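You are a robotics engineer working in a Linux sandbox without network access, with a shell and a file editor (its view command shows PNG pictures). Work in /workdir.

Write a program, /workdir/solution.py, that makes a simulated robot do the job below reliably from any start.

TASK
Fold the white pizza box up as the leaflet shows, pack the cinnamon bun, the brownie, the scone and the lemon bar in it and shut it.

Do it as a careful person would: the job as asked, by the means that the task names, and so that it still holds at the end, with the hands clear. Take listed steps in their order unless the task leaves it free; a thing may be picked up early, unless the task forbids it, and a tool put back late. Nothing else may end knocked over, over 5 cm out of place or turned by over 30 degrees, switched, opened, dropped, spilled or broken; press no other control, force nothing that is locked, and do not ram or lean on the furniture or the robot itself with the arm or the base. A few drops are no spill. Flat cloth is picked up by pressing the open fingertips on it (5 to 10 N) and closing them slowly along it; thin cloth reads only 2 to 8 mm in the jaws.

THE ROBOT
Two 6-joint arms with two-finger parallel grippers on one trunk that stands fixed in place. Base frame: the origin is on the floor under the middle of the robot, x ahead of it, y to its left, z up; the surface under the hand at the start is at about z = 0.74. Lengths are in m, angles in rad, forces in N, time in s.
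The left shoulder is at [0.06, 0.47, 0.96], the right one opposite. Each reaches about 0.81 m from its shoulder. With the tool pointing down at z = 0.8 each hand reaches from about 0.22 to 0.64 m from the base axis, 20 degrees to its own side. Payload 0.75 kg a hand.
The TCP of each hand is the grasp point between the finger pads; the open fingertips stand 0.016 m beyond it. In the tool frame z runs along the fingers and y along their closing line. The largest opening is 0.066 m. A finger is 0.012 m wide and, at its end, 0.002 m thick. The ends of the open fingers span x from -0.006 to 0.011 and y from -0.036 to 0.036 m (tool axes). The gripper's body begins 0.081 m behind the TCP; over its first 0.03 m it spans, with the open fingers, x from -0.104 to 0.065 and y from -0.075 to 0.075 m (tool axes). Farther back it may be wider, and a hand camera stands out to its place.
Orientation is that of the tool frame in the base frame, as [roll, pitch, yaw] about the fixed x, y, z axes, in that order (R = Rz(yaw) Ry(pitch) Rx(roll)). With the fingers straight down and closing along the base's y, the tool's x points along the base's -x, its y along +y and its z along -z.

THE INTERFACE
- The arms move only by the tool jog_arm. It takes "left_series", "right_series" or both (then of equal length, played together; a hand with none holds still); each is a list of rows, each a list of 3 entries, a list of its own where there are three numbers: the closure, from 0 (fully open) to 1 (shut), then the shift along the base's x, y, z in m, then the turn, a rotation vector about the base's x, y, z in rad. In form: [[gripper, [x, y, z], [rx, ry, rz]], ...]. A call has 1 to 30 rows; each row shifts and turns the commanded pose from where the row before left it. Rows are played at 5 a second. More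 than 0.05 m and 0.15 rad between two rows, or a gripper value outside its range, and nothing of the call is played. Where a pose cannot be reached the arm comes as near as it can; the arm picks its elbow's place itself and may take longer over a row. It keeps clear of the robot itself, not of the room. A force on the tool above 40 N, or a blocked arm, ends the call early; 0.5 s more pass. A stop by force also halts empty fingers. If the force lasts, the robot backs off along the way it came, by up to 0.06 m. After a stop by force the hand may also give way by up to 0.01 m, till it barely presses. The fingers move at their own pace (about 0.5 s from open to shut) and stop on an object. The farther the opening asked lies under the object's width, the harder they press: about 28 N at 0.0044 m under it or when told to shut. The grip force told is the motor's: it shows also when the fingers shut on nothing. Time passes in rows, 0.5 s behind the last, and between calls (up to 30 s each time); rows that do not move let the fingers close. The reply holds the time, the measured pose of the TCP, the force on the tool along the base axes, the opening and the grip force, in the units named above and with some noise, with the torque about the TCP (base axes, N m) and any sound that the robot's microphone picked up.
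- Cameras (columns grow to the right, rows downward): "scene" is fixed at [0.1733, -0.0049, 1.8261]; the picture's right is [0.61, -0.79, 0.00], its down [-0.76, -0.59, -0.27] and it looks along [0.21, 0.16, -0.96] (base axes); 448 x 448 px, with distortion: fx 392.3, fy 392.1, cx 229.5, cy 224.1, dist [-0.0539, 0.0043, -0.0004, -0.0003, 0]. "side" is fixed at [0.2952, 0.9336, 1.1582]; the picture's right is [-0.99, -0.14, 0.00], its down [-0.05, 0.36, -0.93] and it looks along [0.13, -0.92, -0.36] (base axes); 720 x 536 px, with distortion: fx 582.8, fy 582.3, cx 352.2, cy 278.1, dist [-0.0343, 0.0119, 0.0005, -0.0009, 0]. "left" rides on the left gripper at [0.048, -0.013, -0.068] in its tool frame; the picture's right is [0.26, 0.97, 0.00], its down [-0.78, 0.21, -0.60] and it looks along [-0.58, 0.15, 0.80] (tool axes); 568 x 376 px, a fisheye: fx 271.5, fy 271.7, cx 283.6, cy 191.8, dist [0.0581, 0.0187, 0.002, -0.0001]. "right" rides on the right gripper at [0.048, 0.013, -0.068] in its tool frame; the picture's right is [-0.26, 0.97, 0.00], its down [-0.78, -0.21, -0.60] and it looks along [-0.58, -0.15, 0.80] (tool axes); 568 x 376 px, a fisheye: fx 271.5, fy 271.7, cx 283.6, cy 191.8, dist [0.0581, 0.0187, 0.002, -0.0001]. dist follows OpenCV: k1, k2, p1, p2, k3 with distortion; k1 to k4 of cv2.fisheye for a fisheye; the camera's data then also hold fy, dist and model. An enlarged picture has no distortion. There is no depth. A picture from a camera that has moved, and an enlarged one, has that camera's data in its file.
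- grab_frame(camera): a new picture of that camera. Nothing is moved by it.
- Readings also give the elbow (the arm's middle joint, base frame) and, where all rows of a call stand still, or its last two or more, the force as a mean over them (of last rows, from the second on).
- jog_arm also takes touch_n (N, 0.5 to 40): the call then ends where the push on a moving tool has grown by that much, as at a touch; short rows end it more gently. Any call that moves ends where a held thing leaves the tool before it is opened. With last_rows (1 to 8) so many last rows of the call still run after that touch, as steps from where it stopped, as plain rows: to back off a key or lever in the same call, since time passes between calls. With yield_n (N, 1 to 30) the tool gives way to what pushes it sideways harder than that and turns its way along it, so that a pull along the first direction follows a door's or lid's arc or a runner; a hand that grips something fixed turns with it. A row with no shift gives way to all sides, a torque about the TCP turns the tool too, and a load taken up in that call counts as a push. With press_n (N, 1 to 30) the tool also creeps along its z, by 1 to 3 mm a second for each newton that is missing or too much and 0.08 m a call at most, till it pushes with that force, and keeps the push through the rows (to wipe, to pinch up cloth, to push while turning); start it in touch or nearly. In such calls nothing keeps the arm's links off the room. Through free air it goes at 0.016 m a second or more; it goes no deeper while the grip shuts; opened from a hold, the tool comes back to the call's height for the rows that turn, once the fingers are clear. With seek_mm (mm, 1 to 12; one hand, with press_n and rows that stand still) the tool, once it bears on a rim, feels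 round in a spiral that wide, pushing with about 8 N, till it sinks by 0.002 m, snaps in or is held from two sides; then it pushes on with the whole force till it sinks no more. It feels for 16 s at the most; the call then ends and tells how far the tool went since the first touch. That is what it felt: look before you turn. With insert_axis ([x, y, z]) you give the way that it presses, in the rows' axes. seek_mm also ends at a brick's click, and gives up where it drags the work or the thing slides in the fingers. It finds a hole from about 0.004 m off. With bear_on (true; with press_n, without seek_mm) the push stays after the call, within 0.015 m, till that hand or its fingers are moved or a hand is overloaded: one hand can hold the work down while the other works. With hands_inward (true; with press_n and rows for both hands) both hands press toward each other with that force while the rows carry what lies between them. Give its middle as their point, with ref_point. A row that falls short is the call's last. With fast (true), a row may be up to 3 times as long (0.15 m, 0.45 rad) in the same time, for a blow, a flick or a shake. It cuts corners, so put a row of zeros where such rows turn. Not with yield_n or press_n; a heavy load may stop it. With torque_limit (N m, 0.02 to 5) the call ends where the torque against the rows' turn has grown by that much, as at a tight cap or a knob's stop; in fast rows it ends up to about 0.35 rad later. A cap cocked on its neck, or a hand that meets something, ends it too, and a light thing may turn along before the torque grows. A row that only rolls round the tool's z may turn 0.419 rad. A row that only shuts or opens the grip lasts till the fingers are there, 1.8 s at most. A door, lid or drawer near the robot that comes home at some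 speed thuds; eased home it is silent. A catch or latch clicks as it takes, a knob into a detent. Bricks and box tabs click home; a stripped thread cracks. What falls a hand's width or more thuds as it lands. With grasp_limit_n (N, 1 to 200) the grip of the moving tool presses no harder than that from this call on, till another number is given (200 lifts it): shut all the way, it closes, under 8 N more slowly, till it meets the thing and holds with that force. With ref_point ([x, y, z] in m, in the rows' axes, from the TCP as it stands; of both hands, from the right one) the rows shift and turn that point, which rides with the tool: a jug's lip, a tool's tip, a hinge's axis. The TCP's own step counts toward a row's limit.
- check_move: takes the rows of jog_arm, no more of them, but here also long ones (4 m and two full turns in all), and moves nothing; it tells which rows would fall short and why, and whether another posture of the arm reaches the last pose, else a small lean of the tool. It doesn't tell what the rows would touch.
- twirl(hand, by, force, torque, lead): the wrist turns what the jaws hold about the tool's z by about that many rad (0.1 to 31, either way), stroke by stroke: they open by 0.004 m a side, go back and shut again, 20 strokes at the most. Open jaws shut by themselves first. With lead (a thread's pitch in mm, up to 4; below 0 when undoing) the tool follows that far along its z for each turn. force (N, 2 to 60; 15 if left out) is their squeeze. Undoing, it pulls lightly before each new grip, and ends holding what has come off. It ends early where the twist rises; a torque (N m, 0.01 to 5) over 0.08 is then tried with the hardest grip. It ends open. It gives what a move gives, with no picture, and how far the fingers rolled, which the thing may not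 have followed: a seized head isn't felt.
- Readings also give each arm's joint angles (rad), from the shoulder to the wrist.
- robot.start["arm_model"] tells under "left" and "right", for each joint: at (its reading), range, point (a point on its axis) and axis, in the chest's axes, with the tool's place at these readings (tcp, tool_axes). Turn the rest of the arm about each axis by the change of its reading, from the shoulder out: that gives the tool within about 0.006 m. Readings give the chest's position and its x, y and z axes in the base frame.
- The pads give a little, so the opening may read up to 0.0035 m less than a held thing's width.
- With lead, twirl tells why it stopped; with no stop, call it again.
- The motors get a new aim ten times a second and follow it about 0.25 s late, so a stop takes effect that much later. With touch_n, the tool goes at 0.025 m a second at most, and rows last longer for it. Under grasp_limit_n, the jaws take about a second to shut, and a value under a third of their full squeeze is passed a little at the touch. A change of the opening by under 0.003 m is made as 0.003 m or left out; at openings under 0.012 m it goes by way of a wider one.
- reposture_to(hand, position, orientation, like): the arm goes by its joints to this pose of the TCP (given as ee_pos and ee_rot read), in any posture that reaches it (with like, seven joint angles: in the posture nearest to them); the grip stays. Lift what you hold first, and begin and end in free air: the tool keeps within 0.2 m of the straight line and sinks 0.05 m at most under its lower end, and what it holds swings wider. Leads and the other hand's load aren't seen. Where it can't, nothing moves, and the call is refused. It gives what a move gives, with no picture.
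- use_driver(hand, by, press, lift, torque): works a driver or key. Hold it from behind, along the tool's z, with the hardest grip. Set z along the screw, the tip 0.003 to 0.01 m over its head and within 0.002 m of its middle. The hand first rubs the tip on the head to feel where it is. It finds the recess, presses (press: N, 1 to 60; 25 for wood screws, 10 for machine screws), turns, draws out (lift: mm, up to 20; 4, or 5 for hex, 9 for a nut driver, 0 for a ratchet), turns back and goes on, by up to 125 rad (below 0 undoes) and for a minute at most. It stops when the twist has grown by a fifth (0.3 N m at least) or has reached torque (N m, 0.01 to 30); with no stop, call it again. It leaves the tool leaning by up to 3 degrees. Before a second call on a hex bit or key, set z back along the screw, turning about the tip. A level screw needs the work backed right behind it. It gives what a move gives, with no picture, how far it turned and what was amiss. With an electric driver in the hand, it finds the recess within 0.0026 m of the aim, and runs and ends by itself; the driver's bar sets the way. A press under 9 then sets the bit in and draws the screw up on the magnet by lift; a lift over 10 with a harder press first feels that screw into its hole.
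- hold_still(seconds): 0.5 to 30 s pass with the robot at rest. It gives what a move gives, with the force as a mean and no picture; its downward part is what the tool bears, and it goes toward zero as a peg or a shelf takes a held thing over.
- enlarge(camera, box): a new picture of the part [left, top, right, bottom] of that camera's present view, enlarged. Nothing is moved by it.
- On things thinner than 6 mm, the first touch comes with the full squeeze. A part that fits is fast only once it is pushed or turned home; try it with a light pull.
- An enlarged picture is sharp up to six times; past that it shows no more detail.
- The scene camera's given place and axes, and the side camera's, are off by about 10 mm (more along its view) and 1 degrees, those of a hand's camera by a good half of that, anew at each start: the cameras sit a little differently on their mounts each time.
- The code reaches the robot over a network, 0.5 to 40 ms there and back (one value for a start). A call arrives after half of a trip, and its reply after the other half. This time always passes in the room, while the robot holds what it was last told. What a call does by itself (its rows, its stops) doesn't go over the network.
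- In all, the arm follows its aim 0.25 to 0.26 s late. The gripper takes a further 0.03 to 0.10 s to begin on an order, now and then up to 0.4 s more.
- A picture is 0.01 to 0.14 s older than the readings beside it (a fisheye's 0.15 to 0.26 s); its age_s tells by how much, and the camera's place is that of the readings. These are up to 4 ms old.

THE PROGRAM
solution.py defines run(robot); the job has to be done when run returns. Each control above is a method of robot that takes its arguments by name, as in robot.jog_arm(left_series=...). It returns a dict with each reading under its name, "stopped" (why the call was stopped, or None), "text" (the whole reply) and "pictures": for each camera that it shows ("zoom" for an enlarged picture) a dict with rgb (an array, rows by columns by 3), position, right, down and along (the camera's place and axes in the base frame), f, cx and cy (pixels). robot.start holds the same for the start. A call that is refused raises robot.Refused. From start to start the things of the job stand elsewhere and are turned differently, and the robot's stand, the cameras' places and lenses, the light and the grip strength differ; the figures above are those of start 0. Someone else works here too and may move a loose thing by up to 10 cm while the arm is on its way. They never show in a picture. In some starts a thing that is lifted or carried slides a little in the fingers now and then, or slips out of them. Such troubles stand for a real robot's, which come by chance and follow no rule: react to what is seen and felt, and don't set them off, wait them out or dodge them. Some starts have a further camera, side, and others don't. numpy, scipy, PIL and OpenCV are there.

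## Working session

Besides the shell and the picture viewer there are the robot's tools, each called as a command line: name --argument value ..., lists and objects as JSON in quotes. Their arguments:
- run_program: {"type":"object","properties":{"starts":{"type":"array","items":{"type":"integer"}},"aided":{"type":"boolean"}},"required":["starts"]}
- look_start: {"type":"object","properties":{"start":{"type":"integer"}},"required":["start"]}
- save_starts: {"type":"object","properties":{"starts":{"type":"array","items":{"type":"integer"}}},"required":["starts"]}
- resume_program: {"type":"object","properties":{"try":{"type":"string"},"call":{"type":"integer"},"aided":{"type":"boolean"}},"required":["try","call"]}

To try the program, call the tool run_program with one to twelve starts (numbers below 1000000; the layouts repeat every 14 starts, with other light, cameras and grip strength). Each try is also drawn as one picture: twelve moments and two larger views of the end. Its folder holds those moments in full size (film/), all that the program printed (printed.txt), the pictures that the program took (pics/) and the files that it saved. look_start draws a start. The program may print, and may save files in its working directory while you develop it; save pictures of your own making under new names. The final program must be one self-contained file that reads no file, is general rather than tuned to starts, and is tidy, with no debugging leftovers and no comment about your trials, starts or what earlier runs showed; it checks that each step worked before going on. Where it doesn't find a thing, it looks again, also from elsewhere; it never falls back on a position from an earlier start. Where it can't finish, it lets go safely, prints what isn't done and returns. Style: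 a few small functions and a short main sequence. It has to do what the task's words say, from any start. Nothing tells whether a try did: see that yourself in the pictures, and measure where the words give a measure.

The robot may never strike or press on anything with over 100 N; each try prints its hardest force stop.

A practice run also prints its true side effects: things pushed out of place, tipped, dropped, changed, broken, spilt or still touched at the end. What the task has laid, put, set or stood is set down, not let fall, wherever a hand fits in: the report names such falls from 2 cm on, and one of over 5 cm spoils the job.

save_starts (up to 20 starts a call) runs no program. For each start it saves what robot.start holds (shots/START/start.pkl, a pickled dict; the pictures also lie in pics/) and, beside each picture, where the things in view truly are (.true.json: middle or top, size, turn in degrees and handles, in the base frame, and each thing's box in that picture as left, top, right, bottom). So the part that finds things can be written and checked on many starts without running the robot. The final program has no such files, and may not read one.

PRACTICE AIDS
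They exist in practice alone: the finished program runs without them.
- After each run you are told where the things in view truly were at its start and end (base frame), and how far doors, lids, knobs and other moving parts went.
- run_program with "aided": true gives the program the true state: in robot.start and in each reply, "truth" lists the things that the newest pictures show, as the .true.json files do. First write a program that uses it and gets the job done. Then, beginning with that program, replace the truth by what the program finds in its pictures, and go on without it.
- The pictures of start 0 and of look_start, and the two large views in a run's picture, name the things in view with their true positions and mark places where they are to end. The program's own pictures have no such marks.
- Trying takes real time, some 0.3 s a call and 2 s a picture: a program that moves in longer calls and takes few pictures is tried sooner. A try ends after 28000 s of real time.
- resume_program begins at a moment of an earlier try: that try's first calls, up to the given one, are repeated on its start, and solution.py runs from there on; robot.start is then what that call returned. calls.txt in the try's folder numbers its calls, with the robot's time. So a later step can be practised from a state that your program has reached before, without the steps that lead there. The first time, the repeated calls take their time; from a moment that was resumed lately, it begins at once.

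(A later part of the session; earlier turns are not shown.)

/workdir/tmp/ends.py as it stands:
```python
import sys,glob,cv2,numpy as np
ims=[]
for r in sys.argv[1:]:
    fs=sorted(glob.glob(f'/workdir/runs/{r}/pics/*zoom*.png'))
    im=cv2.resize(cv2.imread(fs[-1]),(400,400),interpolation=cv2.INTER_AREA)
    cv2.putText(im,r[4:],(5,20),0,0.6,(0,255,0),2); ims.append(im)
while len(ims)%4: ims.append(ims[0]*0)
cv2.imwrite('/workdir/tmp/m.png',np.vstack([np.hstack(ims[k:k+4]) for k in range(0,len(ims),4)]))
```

View /workdir/tmp/m.png

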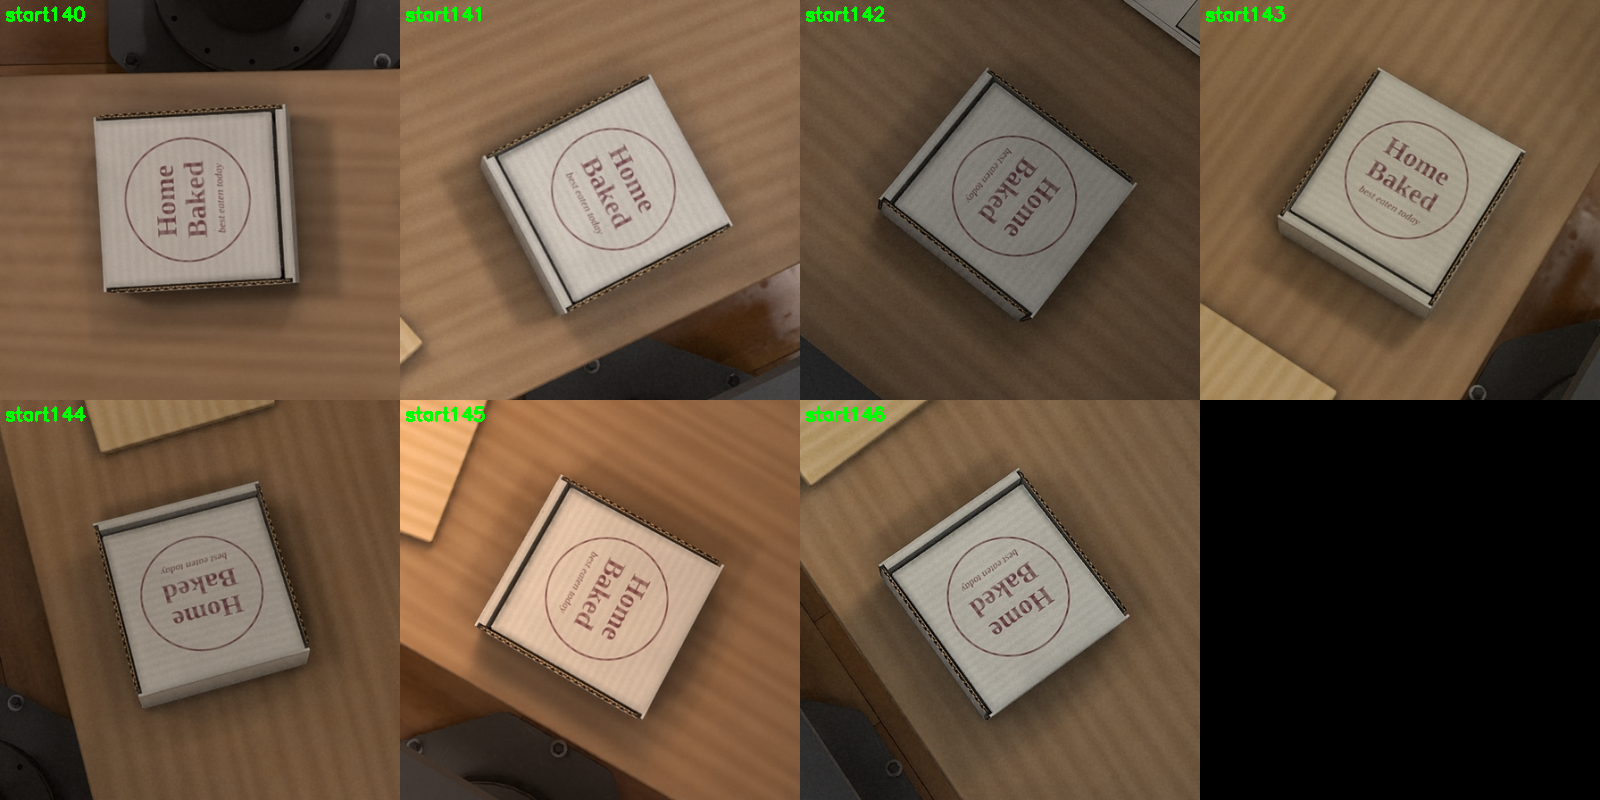

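```bash
cd /workdir && for r in runs/06[5-9]_* runs/07[01]_*; do [ -f $r/trace.txt ] && echo "$r $(grep -m1 'feel:' $r/trace.txt | cut -c1-140)"; done; grep -n "grab_frame" runs/074_start143/calls.txt | tail -8; ls runs/074_start143/pics | grep left.png | tail -7; cat runs/074_start143/printed.txt
```

```text
runs/066_start22 
runs/066_start23 
runs/066_start26 
runs/067_start36 
runs/067_start45 
runs/067_start46 
runs/067_start47 
runs/067_start48 
runs/067_start49 
runs/068_start38 c13 15s feel:921 | r e[-2 -2  6] F[ -4  12 -23] o0.0
runs/068_start51 c16 16s feel:921 | l e[-2  3 -1] F[  6  -7 -18] o45.2 | r e[-3 -5  0] F[  3   8 -30] o45.2
runs/068_start52 c15 15s feel:921 | r e[-1 -4  0] F[ -2   6 -20] o0.0
runs/068_start53 c16 16s feel:921 | l e[-5  1 -2] F[  3  -4 -19] o45.2 | r e[-3 -4  3] F[  2   6 -25] o46.4
runs/069_start38 c13 15s feel:913 | r e[ 1 -3  0] F[ -3   8 -20] o66.0
runs/069_start54 c14 16s feel:913 | l e[-4  2 -3] F[  2  -1 -20] o45.4 | r e[-2 -6  1] F[  1   9 -31] o45.2
runs/069_start55 c14 16s feel:913 | l e[-6  4 -1] F[  5  -8 -24] o47.0 | r e[-5  2  3] F[  1   1 -21] o46.7
runs/069_start58 c14 16s feel:913 | l e[-4 -2  3] F[  4  -2 -25] o44.5 | r e[-4 -5 -1] F[  2   8 -21] o45.4
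runs/069_start61 c14 15s feel:913 | l e[-3  5  0] F[  5 -10 -27] o46.0 | r e[-4  0  2] F[  7   3 -19] o46.0
runs/069_start66 c14 14s feel:913 | r e[ 1 -7 -1] F[ -5   5 -28] o46.0
runs/070_start38 c13 15s feel:917 | r e[ 1 -4  0] F[ -3   7 -20] o65.8
runs/070_start54 c14 16s feel:917 | l e[-5  2 -4] F[  3  -3 -20] o45.2 | r e[-2 -7  1] F[  2   9 -30] o45.1
runs/070_start64 c14 16s feel:917 | l e[-4  1  0] F[ 11  -3 -24] o44.5 | r e[ 0 -5  2] F[  0   8 -24] o45.9
runs/070_start65 c14 16s feel:917 | l e[-1  2 -1] F[  2  -4 -23] o45.1 | r e[-2 -6  0] F[  4   8 -32] o44.8
runs/070_start66 c13 16s feel:917 | r e[ 1 -5  1] F[ -2   9 -21] o65.7
runs/070_start80 c13 15s feel:917 | r e[-1 -4  0] F[ -2   6 -19] o65.7
runs/071_start108 c15 19s feel:916 | r e[ 1 -3 -2] F[  0   4 -17] o65.8
runs/071_start38 c15 19s feel:916 | r e[ 0 -3  1] F[ -1   1 -16] o65.8
runs/071_start66 c15 19s feel:916 | r e[-1 -4  0] F[ -1   5 -16] o65.7
runs/071_start94 c15 19s feel:916 | r e[-1 -1  1] F[ -1   3 -19] o65.9
117:117 155.3 s grab_frame
120:120 159.3 s grab_frame
128:128 171.9 s grab_frame
426:426 841.9 s grab_frame
444:444 869.8 s grab_frame
460:460 890.1 s grab_frame
478:478 917.3 s grab_frame
496:496 943.9 s grab_frame
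099_left.png
102_left.png
476_left.png
494_left.png
511_left.png
529_left.png
548_left.png
Could not slide the blank into reach: stopped in row 3 (left hand): the force on the tool passed its limit at 47 N (the readings are from after the stop); the commanded pose is now the measured one.
Could not crease the near wing yet.
Could not pack the lemon bar: the lemon bar is not under the hand.
The box is folded, packed and shut.
```

```bash
cd /workdir && sed -n 432,462p runs/074_start143/calls.txt | cut -c1-100 | tr '\n' ';'; ls runs/074_start143/pics | grep png | awk -F_ '$1>=484 && $1<=512' | tr '\n' ' '; python3 - <<'EOF'
import cv2,glob,numpy as np,os
d='/workdir/runs/074_start143/pics/'
fs=[f for f in sorted(glob.glob(d+'*.png')) if 484<=int(os.path.basename(f).split('_')[0])<=512]
ims=[]
for f in fs:
    im=cv2.imread(f); s=400/max(im.shape[:2]); im=cv2.resize(im,None,fx=s,fy=s,interpolation=cv2.INTER_AREA)
    c=np.zeros((400,400,3),'u1'); c[:im.shape[0],:im.shape[1]]=im; cv2.putText(c,os.path.basename(f),(5,20),0,0.6,(0,255,0),2); ims.append(c)
while len(ims)%4: ims.append(ims[0]*0)
cv2.imwrite('/workdir/tmp/m.png',np.vstack([np.hstack(ims[k:k+4]) for k in range(0,len(ims),4)]))
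EOF
```

```text
432 854.6 s jog_arm;433 857.2 s jog_arm;434 860.7 s jog_arm;435 861.4 s reposture_to;436 861.5 s enlarge;437 862.3 s enlarge;438 862.3 s enlarge;439 863.4 s enlarge;440 863.5 s enlarge;441 867.7 s jog_arm;442 868.8 s jog_arm;443 869.8 s hold_still;444 869.8 s grab_frame;445 871.4 s jog_arm;446 872.4 s jog_arm;447 873.5 s jog_arm;448 874.3 s reposture_to;449 876.0 s jog_arm;450 876.9 s jog_arm;451 881.1 s jog_arm;452 881.8 s reposture_to;453 881.8 s enlarge;454 882.6 s enlarge;455 883.6 s enlarge;456 883.8 s enlarge;457 887.9 s jog_arm;458 889.1 s jog_arm;459 890.1 s hold_still;460 890.1 s grab_frame;461 891.3 s jog_arm;462 895.1 s jog_arm;486_zoom.png 487_zoom.png 488_zoom.png 489_zoom.png 490_zoom.png 494_left.png 503_zoom.png 504_zoom.png 505_zoom.png 506_zoom.png 511_left.png 
```

View /workdir/tmp/m.png

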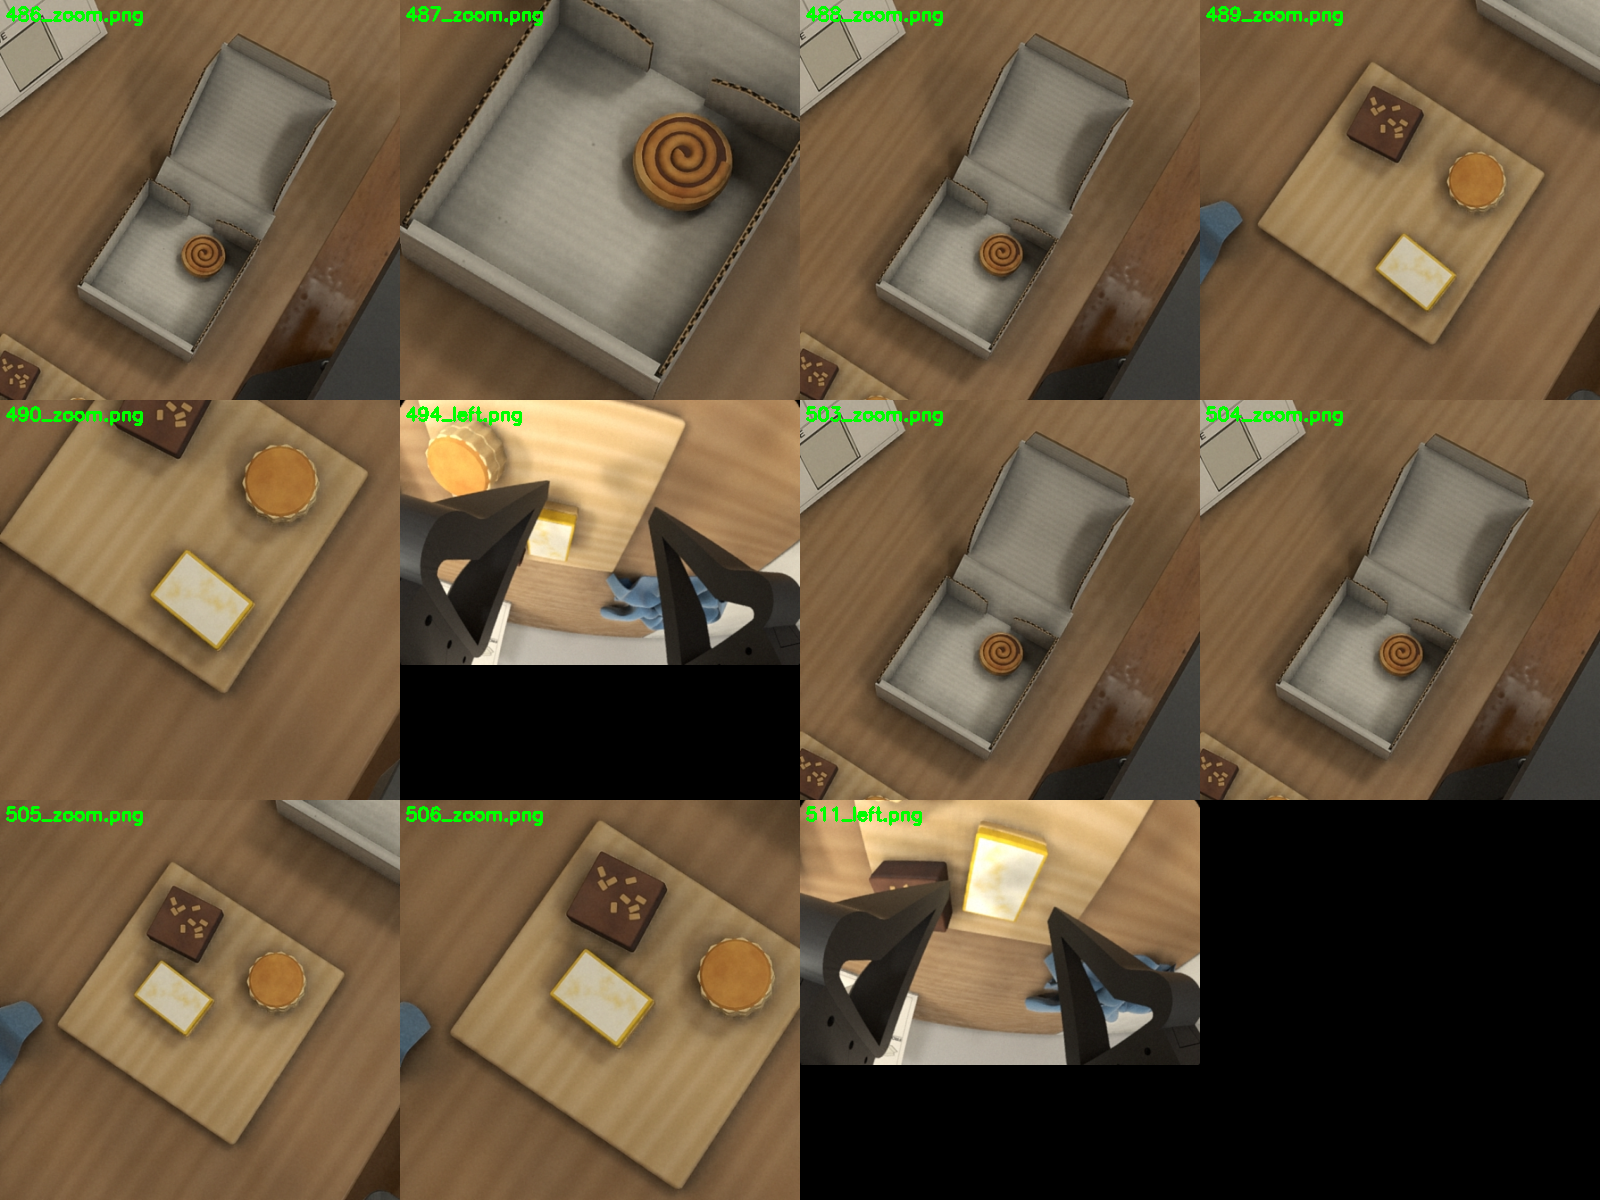

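run_program --starts '[147,148,149,150,151,152,153]'

```text
start 147: the program ran to its end; ended at 943 s after 479 calls; force stops 0; side effects: none; picture: runs/075_start147/film.png
truly, at the start (base frame, m): white pizza box middle [0.447, -0.067, 0.741], turned 160.0 degrees; cinnamon bun middle [0.484, 0.341, 0.762], turned 87.0 degrees; white pizza box inside top [0.446, -0.068, 0.743], turned 160.0 degrees; brownie middle [0.478, 0.252, 0.761], turned 93.0 degrees; scone middle [0.386, 0.256, 0.763], turned 107.0 degrees; lemon bar middle [0.391, 0.345, 0.76], turned 172.0 degrees; white pizza box right side middle [0.351, -0.031, 0.741], turned to -0.0 degrees (shut 90.0, open 0.0); white pizza box right back ear middle [0.314, -0.132, 0.741], turned to 0.0 degrees (shut 90.0, open 0.0); white pizza box right front ear middle [0.388, 0.069, 0.741], turned to -0.0 degrees (shut 90.0, open 0.0); white pizza box back wall middle [0.41, -0.167, 0.741], turned to -0.0 degrees (shut 90.0, open 0.0); white pizza box front wall middle [0.484, 0.034, 0.741], turned to -0.0 degrees (shut 90.0, open 0.0); white pizza box wall top middle [0.494, 0.061, 0.741], turned to -0.0 degrees (shut 90.0, open 0.0); white pizza box inner wall middle [0.504, 0.088, 0.741], turned to 0.0 degrees (shut 90.0, open 0.0); white pizza box left side middle [0.543, -0.102, 0.741], turned to -0.0 degrees (shut 90.0, open 0.0); white pizza box right lid wing middle [0.288, -0.234, 0.741], turned to 0.0 degrees (shut 90.0, open 0.0); bun board middle [0.435, 0.298, 0.745], turned -93.0 degrees
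truly, at the end (base frame, m): white pizza box middle [0.376, 0.019, 0.741], turned -178.0 degrees; cinnamon bun middle [0.351, -0.029, 0.755], turned 16.0 degrees; white pizza box inside top [0.376, 0.018, 0.743], turned -178.0 degrees; brownie middle [0.345, 0.043, 0.754], turned 1.0 degrees; scone middle [0.403, 0.046, 0.757], turned 53.0 degrees; lemon bar middle [0.411, -0.02, 0.753], turned 93.0 degrees; bun board middle [0.435, 0.299, 0.745], turned -93.0 degrees
truly, parts that move: white pizza box right side turns from 90 (shut) to 0 (open) degrees: -0 at the start, -0 to 154.4 on the way, 90.1 at the end; white pizza box right back ear turns from 90 (shut) to 0 (open) degrees: 0 at the start, -57.3 to 156.8 on the way, 89.5 at the end; white pizza box right front ear turns from 90 (shut) to 0 (open) degrees: -0 at the start, -57.3 to 156.7 on the way, 89.6 at the end; white pizza box back wall turns from 90 (shut) to 0 (open) degrees: -0 at the start, -1.8 to 90.5 on the way, 87.6 at the end; white pizza box front wall turns from 90 (shut) to 0 (open) degrees: -0 at the start, -0 to 91.6 on the way, 89.5 at the end; white pizza box wall top turns from 90 (shut) to 0 (open) degrees: -0 at the start, -0.2 to 97.5 on the way, 84.9 at the end; white pizza box inner wall turns from 90 (shut) to 0 (open) degrees: 0 at the start, 0 to 106.1 on the way, 95.5 at the end; white pizza box left side turns from 90 (shut) to 0 (open) degrees: -0 at the start, -0 to 150.3 on the way, 89.6 at the end
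The box is folded, packed and shut.

start 148: the program ran to its end; ended at 1027 s after 558 calls; force stops 0; side effects: none; picture: runs/075_start148/film.png
truly, at the start (base frame, m): white pizza box middle [0.35, -0.124, 0.741], turned 142.0 degrees; cinnamon bun middle [0.597, 0.025, 0.762], turned -32.0 degrees; white pizza box inside top [0.349, -0.125, 0.743], turned 142.0 degrees; brownie middle [0.522, 0.074, 0.761], turned -26.0 degrees; scone middle [0.57, 0.152, 0.763], turned -12.0 degrees; lemon bar middle [0.645, 0.104, 0.76], turned 53.0 degrees; white pizza box right front ear middle [0.337, 0.024, 0.741], turned to -0.0 degrees (shut 90.0, open 0.0); white pizza box right side middle [0.27, -0.06, 0.741], turned to -0.0 degrees (shut 90.0, open 0.0); white pizza box right back ear middle [0.204, -0.144, 0.741], turned to 0.0 degrees (shut 90.0, open 0.0); white pizza box back wall middle [0.283, -0.208, 0.741], turned to -0.0 degrees (shut 90.0, open 0.0); white pizza box inner wall middle [0.452, 0.005, 0.741], turned to 0.0 degrees (shut 90.0, open 0.0); white pizza box wall top middle [0.435, -0.017, 0.741], turned to -0.0 degrees (shut 90.0, open 0.0); white pizza box front wall middle [0.417, -0.04, 0.741], turned to -0.0 degrees (shut 90.0, open 0.0); white pizza box left side middle [0.43, -0.187, 0.741], turned to -0.0 degrees (shut 90.0, open 0.0); white pizza box right lid wing middle [0.146, -0.233, 0.741], turned to 0.0 degrees (shut 90.0, open 0.0); white pizza box left back ear middle [0.363, -0.271, 0.741], turned to 0.0 degrees (shut 90.0, open 0.0)
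truly, at the end (base frame, m): white pizza box middle [0.4, -0.012, 0.741], turned 180.0 degrees; cinnamon bun middle [0.375, -0.056, 0.755], turned -91.0 degrees; white pizza box inside top [0.4, -0.014, 0.743], turned 180.0 degrees; brownie middle [0.368, 0.01, 0.754], turned -89.0 degrees; scone middle [0.428, 0.012, 0.757], turned -77.0 degrees; lemon bar middle [0.435, -0.048, 0.753], turned 89.0 degrees; box leaflet middle [0.634, -0.466, 0.873], turned -146.0 degrees
truly, parts that move: white pizza box right front ear turns from 90 (shut) to 0 (open) degrees: -0 at the start, -50.7 to 155.6 on the way, 89.6 at the end; white pizza box right side turns from 90 (shut) to 0 (open) degrees: -0 at the start, -0 to 152.5 on the way, 89.6 at the end; white pizza box right back ear turns from 90 (shut) to 0 (open) degrees: 0 at the start, -50.7 to 153.2 on the way, 89.7 at the end; white pizza box back wall turns from 90 (shut) to 0 (open) degrees: -0 at the start, -1.8 to 90.5 on the way, 87.7 at the end; white pizza box inner wall turns from 90 (shut) to 0 (open) degrees: 0 at the start, 0 to 106.9 on the way, 98.2 at the end; white pizza box wall top turns from 90 (shut) to 0 (open) degrees: -0 at the start, -0.2 to 97.3 on the way, 82.1 at the end; white pizza box front wall turns from 90 (shut) to 0 (open) degrees: -0 at the start, -0 to 91.5 on the way, 89.6 at the end; white pizza box left side turns from 90 (shut) to 0 (open) degrees: -0 at the start, -0 to 147.7 on the way, 89.4 at the end
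The box is folded, packed and shut.

start 149: the program ran to its end; ended at 1031 s after 535 calls; force stops 0; side effects: none; picture: runs/075_start149/film.png
truly, at the start (base frame, m): white pizza box middle [0.325, -0.183, 0.741], turned 167.0 degrees; cinnamon bun middle [0.576, 0.044, 0.762], turned -36.0 degrees; white pizza box inside top [0.325, -0.185, 0.743], turned 167.0 degrees; brownie middle [0.506, 0.098, 0.761], turned -30.0 degrees; scone middle [0.559, 0.173, 0.763], turned -16.0 degrees; lemon bar middle [0.631, 0.12, 0.76], turned 49.0 degrees; white pizza box left side middle [0.425, -0.206, 0.741], turned to -0.0 degrees (shut 90.0, open 0.0); white pizza box left back ear middle [0.401, -0.31, 0.741], turned to 0.0 degrees (shut 90.0, open 0.0); white pizza box back wall middle [0.301, -0.287, 0.741], turned to -0.0 degrees (shut 90.0, open 0.0); white pizza box left front ear middle [0.449, -0.101, 0.741], turned to -0.0 degrees (shut 90.0, open 0.0); white pizza box front wall middle [0.35, -0.078, 0.741], turned to -0.0 degrees (shut 90.0, open 0.0); box leaflet middle [0.587, -0.429, 0.873], turned -121.0 degrees; white pizza box left lid wing middle [0.367, -0.411, 0.741], turned to 0.0 degrees (shut 90.0, open 0.0); white pizza box wall top middle [0.356, -0.05, 0.741], turned to -0.0 degrees (shut 90.0, open 0.0); white pizza box lid middle [0.278, -0.387, 0.741], turned to 0.0 degrees (shut 90.0, open 0.0); white pizza box right side middle [0.226, -0.16, 0.741], turned to -0.0 degrees (shut 90.0, open 0.0)
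truly, at the end (base frame, m): white pizza box middle [0.383, -0.035, 0.741], turned 179.0 degrees; cinnamon bun middle [0.359, -0.077, 0.755], turned -91.0 degrees; white pizza box inside top [0.383, -0.036, 0.743], turned 179.0 degrees; brownie middle [0.35, -0.012, 0.754], turned -89.0 degrees; scone middle [0.411, -0.008, 0.757], turned -78.0 degrees; lemon bar middle [0.42, -0.069, 0.753], turned 89.0 degrees; box leaflet middle [0.591, -0.43, 0.873], turned -121.0 degrees
truly, parts that move: white pizza box left side turns from 90 (shut) to 0 (open) degrees: -0 at the start, -0 to 147.7 on the way, 89.6 at the end; white pizza box left back ear turns from 90 (shut) to 0 (open) degrees: 0 at the start, -31.2 to 155.6 on the way, 89.7 at the end; white pizza box back wall turns from 90 (shut) to 0 (open) degrees: -0 at the start, -2.1 to 90.5 on the way, 87.7 at the end; white pizza box left front ear turns from 90 (shut) to 0 (open) degrees: -0 at the start, -31.3 to 156.3 on the way, 89.6 at the end; white pizza box front wall turns from 90 (shut) to 0 (open) degrees: -0 at the start, -0.1 to 91.7 on the way, 89.6 at the end; white pizza box left lid wing turns from 90 (shut) to 0 (open) degrees: 0 at the start, 0 to 167.2 on the way, 95.8 at the end; white pizza box wall top turns from 90 (shut) to 0 (open) degrees: -0 at the start, -0.2 to 97.6 on the way, 83.1 at the end; white pizza box lid turns from 90 (shut) to 0 (open) degrees: 0 at the start, -2.8 to 94.3 on the way, 94.3 at the end
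Could not pack the lemon bar: stopped in row 5 (left hand): the held thing left the tool; the commanded pose is now the measured one.
The box is folded, packed and shut.

start 150: the program ran to its end; ended at 1231 s after 700 calls; force stops 0; side effects: none; picture: runs/075_start150/film.png
truly, at the start (base frame, m): white pizza box middle [0.37, -0.252, 0.741], turned 115.0 degrees; cinnamon bun middle [0.512, -0.048, 0.762], turned -34.0 degrees; white pizza box inside top [0.368, -0.252, 0.743], turned 115.0 degrees; brownie middle [0.44, 0.003, 0.761], turned -28.0 degrees; scone middle [0.49, 0.08, 0.763], turned -14.0 degrees; lemon bar middle [0.563, 0.03, 0.76], turned 51.0 degrees; white pizza box left side middle [0.413, -0.344, 0.741], turned to -0.0 degrees (shut 90.0, open 0.0); white pizza box front wall middle [0.467, -0.206, 0.741], turned to -0.0 degrees (shut 90.0, open 0.0); white pizza box left front ear middle [0.51, -0.299, 0.741], turned to -0.0 degrees (shut 90.0, open 0.0); white pizza box wall top middle [0.493, -0.194, 0.741], turned to -0.0 degrees (shut 90.0, open 0.0); white pizza box back wall middle [0.272, -0.297, 0.741], turned to -0.0 degrees (shut 90.0, open 0.0); white pizza box right side middle [0.326, -0.159, 0.741], turned to -0.0 degrees (shut 90.0, open 0.0); white pizza box inner wall middle [0.519, -0.182, 0.741], turned to 0.0 degrees (shut 90.0, open 0.0); box leaflet middle [0.531, -0.487, 0.873], turned -137.0 degrees; white pizza box left back ear middle [0.316, -0.389, 0.741], turned to 0.0 degrees (shut 90.0, open 0.0); white pizza box right front ear middle [0.424, -0.114, 0.741], turned to -0.0 degrees (shut 90.0, open 0.0)
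truly, at the end (base frame, m): white pizza box middle [0.392, -0.215, 0.741], turned 179.0 degrees; cinnamon bun middle [0.364, -0.223, 0.755], turned -99.0 degrees; white pizza box inside top [0.392, -0.216, 0.743], turned 179.0 degrees; brownie middle [0.357, -0.171, 0.754], turned -91.0 degrees; scone middle [0.423, -0.176, 0.757], turned -76.0 degrees; lemon bar middle [0.425, -0.228, 0.753], turned 88.0 degrees; white pizza box right back ear middle [0.342, -0.292, 0.767], turned to 89.5 degrees (shut 90.0, open 0.0); white pizza box back wall middle [0.39, -0.297, 0.767], turned to 87.7 degrees (shut 90.0, open 0.0); box leaflet middle [0.531, -0.487, 0.873], turned -137.0 degrees; white pizza box right lid wing middle [0.32, -0.217, 0.769], turned to 90.5 degrees (shut 90.0, open 0.0); white pizza box right side middle [0.316, -0.213, 0.767], turned to 89.7 degrees (shut 90.0, open 0.0); white pizza box left back ear middle [0.439, -0.294, 0.767], turned to 89.5 degrees (shut 90.0, open 0.0); white pizza box lid middle [0.392, -0.222, 0.789], turned to 94.8 degrees (shut 90.0, open 0.0); white pizza box left lid wing middle [0.463, -0.221, 0.769], turned to 93.7 degrees (shut 90.0, open 0.0); white pizza box left side middle [0.469, -0.216, 0.767], turned to 89.7 degrees (shut 90.0, open 0.0); white pizza box wall top middle [0.394, -0.136, 0.792], turned to 92.9 degrees (shut 90.0, open 0.0)
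truly, parts that move: white pizza box left side turns from 90 (shut) to 0 (open) degrees: -0 at the start, -0 to 148.2 on the way, 89.7 at the end; white pizza box front wall turns from 90 (shut) to 0 (open) degrees: -0 at the start, -0 to 91.7 on the way, 89.5 at the end; white pizza box left front ear turns from 90 (shut) to 0 (open) degrees: -0 at the start, -33.6 to 157.2 on the way, 89.6 at the end; white pizza box wall top turns from 90 (shut) to 0 (open) degrees: -0 at the start, -0.1 to 97.5 on the way, 92.9 at the end; white pizza box back wall turns from 90 (shut) to 0 (open) degrees: -0 at the start, -2.1 to 90.5 on the way, 87.7 at the end; white pizza box right side turns from 90 (shut) to 0 (open) degrees: -0 at the start, -0 to 154.1 on the way, 89.7 at the end; white pizza box inner wall turns from 90 (shut) to 0 (open) degrees: 0 at the start, -0.1 to 110.3 on the way, 86.3 at the end; white pizza box left back ear turns from 90 (shut) to 0 (open) degrees: 0 at the start, -33.5 to 154.6 on the way, 89.5 at the end
Could not put the board back: the fingers have slipped onto the board.
Could not put the board back: the fingers have slipped onto the board.
The box is folded, packed and shut.

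start 151: the program ran to its end; ended at 960 s after 492 calls; force stops 0; side effects: none; picture: runs/075_start151/film.png
truly, at the start (base frame, m): white pizza box middle [0.386, -0.029, 0.741], turned 171.0 degrees; cinnamon bun middle [0.267, 0.449, 0.762], turned -171.0 degrees; white pizza box inside top [0.386, -0.03, 0.743], turned 171.0 degrees; brownie middle [0.355, 0.46, 0.761], turned -165.0 degrees; scone middle [0.37, 0.37, 0.763], turned -151.0 degrees; lemon bar middle [0.282, 0.357, 0.76], turned -86.0 degrees; white pizza box right side middle [0.285, -0.013, 0.741], turned to -0.0 degrees (shut 90.0, open 0.0); white pizza box front wall middle [0.403, 0.077, 0.741], turned to -0.0 degrees (shut 90.0, open 0.0); white pizza box right front ear middle [0.302, 0.093, 0.741], turned to -0.0 degrees (shut 90.0, open 0.0); white pizza box wall top middle [0.407, 0.106, 0.741], turned to -0.0 degrees (shut 90.0, open 0.0); white pizza box inner wall middle [0.411, 0.134, 0.741], turned to 0.0 degrees (shut 90.0, open 0.0); white pizza box back wall middle [0.369, -0.135, 0.741], turned to -0.0 degrees (shut 90.0, open 0.0); white pizza box left side middle [0.487, -0.044, 0.741], turned to -0.0 degrees (shut 90.0, open 0.0); white pizza box right back ear middle [0.269, -0.118, 0.741], turned to 0.0 degrees (shut 90.0, open 0.0); white pizza box left front ear middle [0.503, 0.062, 0.741], turned to -0.0 degrees (shut 90.0, open 0.0); white pizza box left back ear middle [0.47, -0.15, 0.741], turned to 0.0 degrees (shut 90.0, open 0.0)
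truly, at the end (base frame, m): white pizza box middle [0.379, 0.019, 0.741], turned 179.0 degrees; cinnamon bun middle [0.354, -0.024, 0.755], turned 130.0 degrees; white pizza box inside top [0.379, 0.018, 0.743], turned 179.0 degrees; brownie middle [0.348, 0.041, 0.754], turned 90.0 degrees; scone middle [0.409, 0.046, 0.757], turned 136.0 degrees; lemon bar middle [0.414, -0.019, 0.753], turned -91.0 degrees; bun board middle [0.318, 0.409, 0.745], turned 9.0 degrees; towel middle [0.518, 0.535, 0.756], its own corners [[0.572, 0.636, 0.745], [0.435, 0.614, 0.742], [0.442, 0.417, 0.743], [0.594, 0.466, 0.741]], 26% lying open
truly, parts that move: white pizza box right side turns from 90 (shut) to 0 (open) degrees: -0 at the start, -0 to 155.3 on the way, 89.7 at the end; white pizza box front wall turns from 90 (shut) to 0 (open) degrees: -0 at the start, -0 to 91.4 on the way, 89.5 at the end; white pizza box right front ear turns from 90 (shut) to 0 (open) degrees: -0 at the start, -60.6 to 155.7 on the way, 89.6 at the end; white pizza box wall top turns from 90 (shut) to 0 (open) degrees: -0 at the start, -0.2 to 97.5 on the way, 86.8 at the end; white pizza box inner wall turns from 90 (shut) to 0 (open) degrees: 0 at the start, 0 to 110 on the way, 93.6 at the end; white pizza box back wall turns from 90 (shut) to 0 (open) degrees: -0 at the start, -1.8 to 90.5 on the way, 87.7 at the end; white pizza box left side turns from 90 (shut) to 0 (open) degrees: -0 at the start, -0 to 147.2 on the way, 89.6 at the end; white pizza box right back ear turns from 90 (shut) to 0 (open) degrees: 0 at the start, -60.5 to 155.8 on the way, 89.5 at the end
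The box is folded, packed and shut.

start 152: the program ran to its end; ended at 980 s after 525 calls; force stops 0; side effects: none; picture: runs/075_start152/film.png
truly, at the start (base frame, m): white pizza box middle [0.332, -0.161, 0.741], turned 153.0 degrees; cinnamon bun middle [0.471, 0.129, 0.762], turned -150.0 degrees; white pizza box inside top [0.331, -0.163, 0.743], turned 153.0 degrees; brownie middle [0.549, 0.171, 0.761], turned -144.0 degrees; scone middle [0.596, 0.092, 0.763], turned -130.0 degrees; lemon bar middle [0.518, 0.049, 0.76], turned -65.0 degrees; white pizza box left side middle [0.423, -0.207, 0.741], turned to -0.0 degrees (shut 90.0, open 0.0); white pizza box left back ear middle [0.374, -0.302, 0.741], turned to 0.0 degrees (shut 90.0, open 0.0); white pizza box front wall middle [0.38, -0.065, 0.741], turned to -0.0 degrees (shut 90.0, open 0.0); white pizza box back wall middle [0.283, -0.257, 0.741], turned to -0.0 degrees (shut 90.0, open 0.0); white pizza box left front ear middle [0.471, -0.112, 0.741], turned to -0.0 degrees (shut 90.0, open 0.0); white pizza box wall top middle [0.393, -0.04, 0.741], turned to -0.0 degrees (shut 90.0, open 0.0); white pizza box right side middle [0.241, -0.115, 0.741], turned to -0.0 degrees (shut 90.0, open 0.0); white pizza box inner wall middle [0.406, -0.014, 0.741], turned to 0.0 degrees (shut 90.0, open 0.0); white pizza box right back ear middle [0.192, -0.21, 0.741], turned to 0.0 degrees (shut 90.0, open 0.0); white pizza box right front ear middle [0.289, -0.019, 0.741], turned to -0.0 degrees (shut 90.0, open 0.0)
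truly, at the end (base frame, m): white pizza box middle [0.37, -0.024, 0.741], turned -173.0 degrees; cinnamon bun middle [0.349, -0.074, 0.755], turned 172.0 degrees; white pizza box inside top [0.37, -0.026, 0.743], turned -173.0 degrees; brownie middle [0.335, -0.006, 0.754], turned -172.0 degrees; scone middle [0.395, 0.004, 0.757], turned -178.0 degrees; lemon bar middle [0.406, -0.06, 0.753], turned -84.0 degrees
truly, parts that move: white pizza box left side turns from 90 (shut) to 0 (open) degrees: -0 at the start, -0 to 158.3 on the way, 89.6 at the end; white pizza box left back ear turns from 90 (shut) to 0 (open) degrees: 0 at the start, -69.7 to 154.3 on the way, 89.7 at the end; white pizza box front wall turns from 90 (shut) to 0 (open) degrees: -0 at the start, -0 to 90.7 on the way, 89.5 at the end; white pizza box back wall turns from 90 (shut) to 0 (open) degrees: -0 at the start, -2 to 90.5 on the way, 87.7 at the end; white pizza box left front ear turns from 90 (shut) to 0 (open) degrees: -0 at the start, -69.7 to 155.4 on the way, 89.6 at the end; white pizza box wall top turns from 90 (shut) to 0 (open) degrees: -0 at the start, -0.4 to 97.3 on the way, 84.1 at the end; white pizza box right side turns from 90 (shut) to 0 (open) degrees: -0 at the start, -0 to 154.4 on the way, 89.6 at the end; white pizza box inner wall turns from 90 (shut) to 0 (open) degrees: 0 at the start, -0.1 to 110.3 on the way, 96.3 at the end
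The box is folded, packed and shut.

start 153: the program ran to its end; ended at 904 s after 474 calls; force stops 0; side effects: none; picture: runs/075_start153/film.png
truly, at the start (base frame, m): white pizza box middle [0.459, 0.003, 0.741], turned -176.0 degrees; cinnamon bun middle [0.468, 0.335, 0.762], turned 67.0 degrees; white pizza box inside top [0.459, 0.001, 0.743], turned -176.0 degrees; brownie middle [0.431, 0.254, 0.761], turned 73.0 degrees; scone middle [0.346, 0.29, 0.763], turned 87.0 degrees; lemon bar middle [0.382, 0.371, 0.76], turned 152.0 degrees; white pizza box right side middle [0.357, -0.005, 0.741], turned to -0.0 degrees (shut 90.0, open 0.0); white pizza box right front ear middle [0.349, 0.103, 0.741], turned to -0.0 degrees (shut 90.0, open 0.0); white pizza box right back ear middle [0.364, -0.111, 0.741], turned to 0.0 degrees (shut 90.0, open 0.0); white pizza box front wall middle [0.451, 0.11, 0.741], turned to -0.0 degrees (shut 90.0, open 0.0); bun board middle [0.407, 0.312, 0.745], turned -113.0 degrees; white pizza box wall top middle [0.449, 0.138, 0.741], turned to -0.0 degrees (shut 90.0, open 0.0); white pizza box back wall middle [0.466, -0.104, 0.741], turned to -0.0 degrees (shut 90.0, open 0.0); white pizza box inner wall middle [0.447, 0.167, 0.741], turned to 0.0 degrees (shut 90.0, open 0.0); white pizza box right lid wing middle [0.382, -0.216, 0.741], turned to 0.0 degrees (shut 90.0, open 0.0); white pizza box left side middle [0.561, 0.01, 0.741], turned to -0.0 degrees (shut 90.0, open 0.0)
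truly, at the end (base frame, m): white pizza box middle [0.382, 0.021, 0.741], turned 180.0 degrees; cinnamon bun middle [0.353, -0.023, 0.755], turned -7.0 degrees; white pizza box inside top [0.382, 0.019, 0.743], turned 180.0 degrees; brownie middle [0.349, 0.043, 0.754], turned 0.0 degrees; scone middle [0.412, 0.044, 0.757], turned 30.0 degrees; lemon bar middle [0.416, -0.021, 0.753], turned 91.0 degrees; bun board middle [0.407, 0.312, 0.745], turned -113.0 degrees
truly, parts that move: white pizza box right side turns from 90 (shut) to 0 (open) degrees: -0 at the start, -0 to 153 on the way, 89.7 at the end; white pizza box right front ear turns from 90 (shut) to 0 (open) degrees: -0 at the start, -52.5 to 157.5 on the way, 89.6 at the end; white pizza box right back ear turns from 90 (shut) to 0 (open) degrees: 0 at the start, -52.4 to 153.5 on the way, 89.7 at the end; white pizza box front wall turns from 90 (shut) to 0 (open) degrees: -0 at the start, -0 to 91.5 on the way, 89.5 at the end; white pizza box wall top turns from 90 (shut) to 0 (open) degrees: -0 at the start, -0.2 to 97.6 on the way, 82.8 at the end; white pizza box back wall turns from 90 (shut) to 0 (open) degrees: -0 at the start, -1.9 to 90.5 on the way, 87.7 at the end; white pizza box inner wall turns from 90 (shut) to 0 (open) degrees: 0 at the start, 0 to 110.5 on the way, 97.3 at the end; white pizza box right lid wing turns from 90 (shut) to 0 (open) degrees: 0 at the start, 0 to 154.8 on the way, 91.2 at the end
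The box is folded, packed and shut.
```

```bash
cd /workdir && python3 tmp/ends.py $(ls runs | grep 075_) && cp tmp/m.png tmp/m0.png && cat > tmp/seq.py <<'EOF'
import cv2,glob,numpy as np,os,sys
d='/workdir/runs/%s/pics/'%sys.argv[1]; a,b=map(int,sys.argv[2:4]); W=int(sys.argv[4]) if len(sys.argv)>4 else 400; n=1600//W
fs=[f for f in sorted(glob.glob(d+'*.png')) if a<=int(os.path.basename(f).split('_')[0])<=b]
ims=[]
for f in fs:
    im=cv2.imread(f); s=W/max(im.shape[:2]); im=cv2.resize(im,None,fx=s,fy=s,interpolation=cv2.INTER_AREA)
    c=np.zeros((W,W,3),'u1'); c[:im.shape[0],:im.shape[1]]=im; cv2.putText(c,os.path.basename(f),(5,20),0,0.6,(0,255,0),2); ims.append(c)
while len(ims)%n: ims.append(ims[0]*0)
cv2.imwrite('/workdir/tmp/m.png',np.vstack([np.hstack(ims[k:k+n]) for k in range(0,len(ims),n)]))
EOF
ls runs/075_start149/pics | grep png | tail -42 | tr '\n' ' '; echo; ls runs/075_start150/pics | grep png | tail -22 | tr '\n' ' '; echo; sed -n '600,700p' runs/075_start150/calls.txt | tr '\n' ';'
```

```text
445_zoom.png 446_zoom.png 450_left.png 455_zoom.png 461_zoom.png 462_zoom.png 463_zoom.png 464_zoom.png 465_zoom.png 469_left.png 482_zoom.png 483_zoom.png 485_zoom.png 486_zoom.png 490_left.png 494_zoom.png 500_zoom.png 501_zoom.png 502_zoom.png 503_zoom.png 504_zoom.png 508_left.png 512_zoom.png 519_zoom.png 520_zoom.png 521_zoom.png 523_zoom.png 529_zoom.png 530_zoom.png 531_zoom.png 535_left.png 539_zoom.png 546_zoom.png 547_zoom.png 549_zoom.png 554_zoom.png 558_zoom.png 561_zoom.png 567_zoom.png 572_zoom.png 578_zoom.png 588_zoom.png 
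615_zoom.png 616_zoom.png 617_zoom.png 622_left.png 626_zoom.png 632_zoom.png 633_zoom.png 635_zoom.png 640_zoom.png 644_zoom.png 647_zoom.png 654_zoom.png 658_zoom.png 664_zoom.png 674_zoom.png 681_zoom.png 682_scene.png 717_zoom.png 718_scene.png 741_zoom.png 742_scene.png 757_scene.png 
600 1088.9 s jog_arm;601 1090.5 s hold_still;602 1090.5 s enlarge;603 1091.9 s jog_arm;604 1093.5 s hold_still;605 1095.2 s jog_arm;606 1096.7 s hold_still;607 1098.5 s jog_arm;608 1098.5 s enlarge;609 1101.5 s jog_arm;610 1107.0 s hold_still;611 1108.8 s jog_arm;612 1112.3 s hold_still;613 1114.0 s jog_arm;614 1119.8 s jog_arm;615 1120.7 s jog_arm;616 1121.5 s reposture_to;617 1122.2 s reposture_to;618 1122.2 s enlarge;619 1127.2 s jog_arm;620 1132.6 s jog_arm;621 1133.9 s jog_arm;622 1137.5 s jog_arm;623 1138.2 s reposture_to;624 1138.2 s enlarge;625 1138.9 s grab_frame;626 1142.4 s jog_arm;627 1143.7 s jog_arm;628 1144.5 s jog_arm;629 1145.4 s jog_arm;630 1146.3 s jog_arm;631 1147.9 s jog_arm;632 1148.9 s jog_arm;633 1149.9 s jog_arm;634 1150.8 s jog_arm;635 1152.3 s jog_arm;636 1153.3 s jog_arm;637 1154.2 s jog_arm;638 1155.1 s jog_arm;639 1156.7 s jog_arm;640 1157.6 s jog_arm;641 1158.6 s jog_arm;642 1159.5 s jog_arm;643 1161.2 s jog_arm;644 1162.2 s jog_arm;645 1163.1 s jog_arm;646 1164.0 s jog_arm;647 1165.6 s jog_arm;648 1166.5 s jog_arm;649 1167.4 s jog_arm;650 1168.4 s jog_arm;651 1169.9 s jog_arm;652 1171.5 s jog_arm;653 1172.5 s jog_arm;654 1173.6 s jog_arm;655 1174.4 s reposture_to;656 1176.3 s jog_arm;657 1177.7 s jog_arm;658 1180.8 s jog_arm;659 1181.6 s reposture_to;660 1181.6 s enlarge;661 1182.3 s grab_frame;662 1185.8 s jog_arm;663 1187.1 s jog_arm;664 1187.9 s jog_arm;665 1188.8 s jog_arm;666 1189.7 s jog_arm;667 1191.1 s jog_arm;668 1192.0 s jog_arm;669 1192.9 s jog_arm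;670 1193.9 s jog_arm;671 1195.2 s jog_arm;672 1196.1 s jog_arm;673 1197.1 s jog_arm;674 1198.1 s jog_arm;675 1199.5 s jog_arm;676 1201.0 s jog_arm;677 1201.9 s jog_arm;678 1203.0 s jog_arm;679 1203.8 s reposture_to;680 1205.7 s jog_arm;681 1207.1 s jog_arm;682 1210.2 s jog_arm;683 1211.0 s reposture_to;684 1211.0 s enlarge;685 1211.7 s grab_frame;686 1215.5 s jog_arm;687 1216.9 s jog_arm;688 1217.6 s jog_arm;689 1218.5 s jog_arm;690 1219.5 s jog_arm;691 1220.5 s jog_arm;692 1221.2 s jog_arm;693 1222.0 s jog_arm;694 1222.9 s jog_arm;695 1224.5 s jog_arm;696 1225.4 s jog_arm;697 1226.7 s jog_arm;698 1230.5 s jog_arm;699 1231.2 s reposture_to;700 1231.2 s grab_frame;
```

View /workdir/tmp/m0.png

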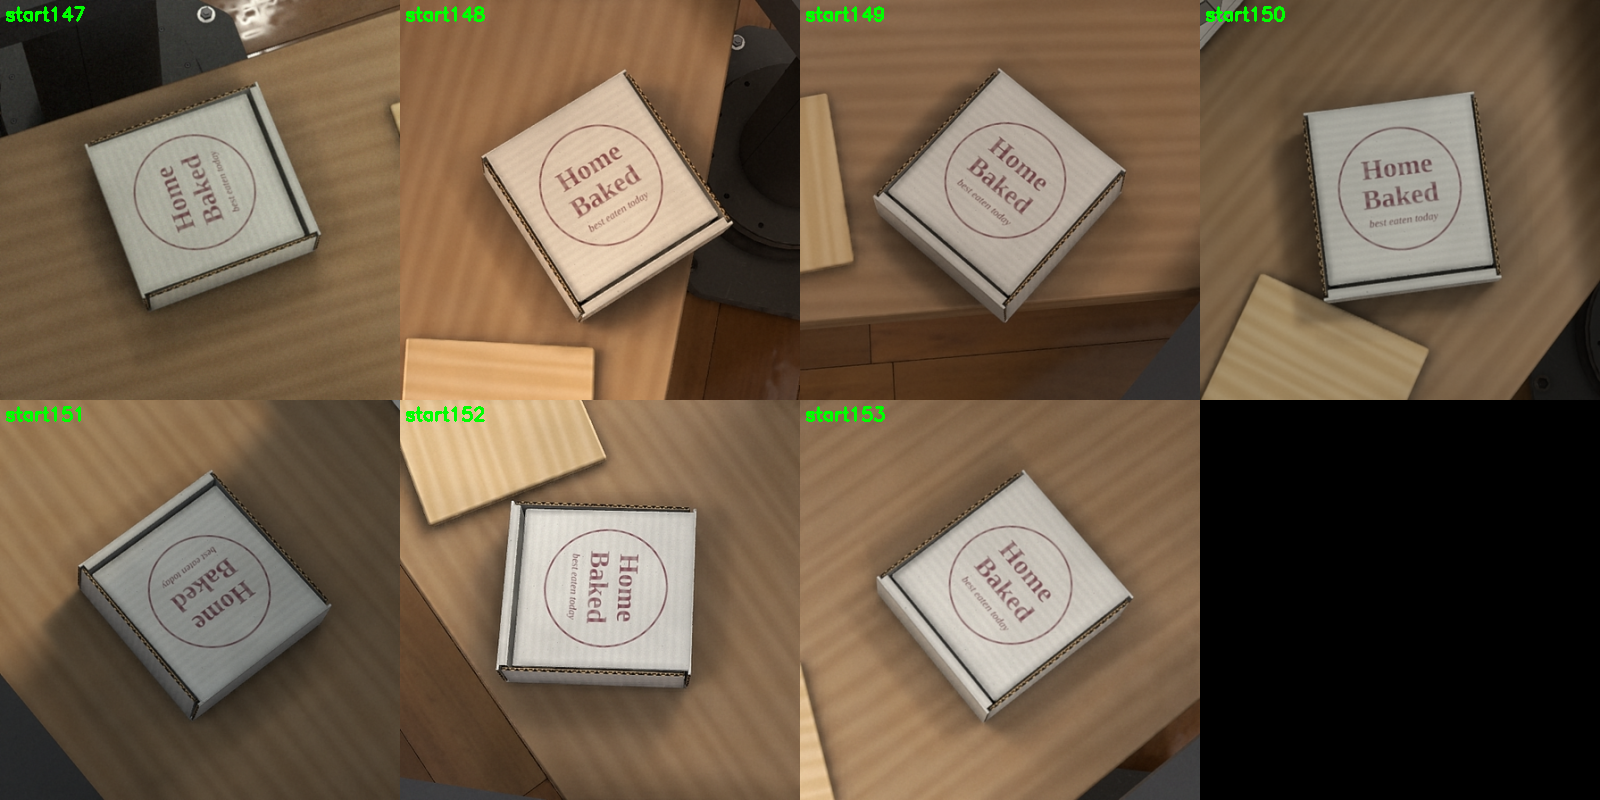

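```bash
cd /workdir && python3 tmp/seq.py 075_start149 464 502 && cp tmp/m.png tmp/m0.png && python3 tmp/seq.py 075_start150 632 757
```

```text
(no output)
```

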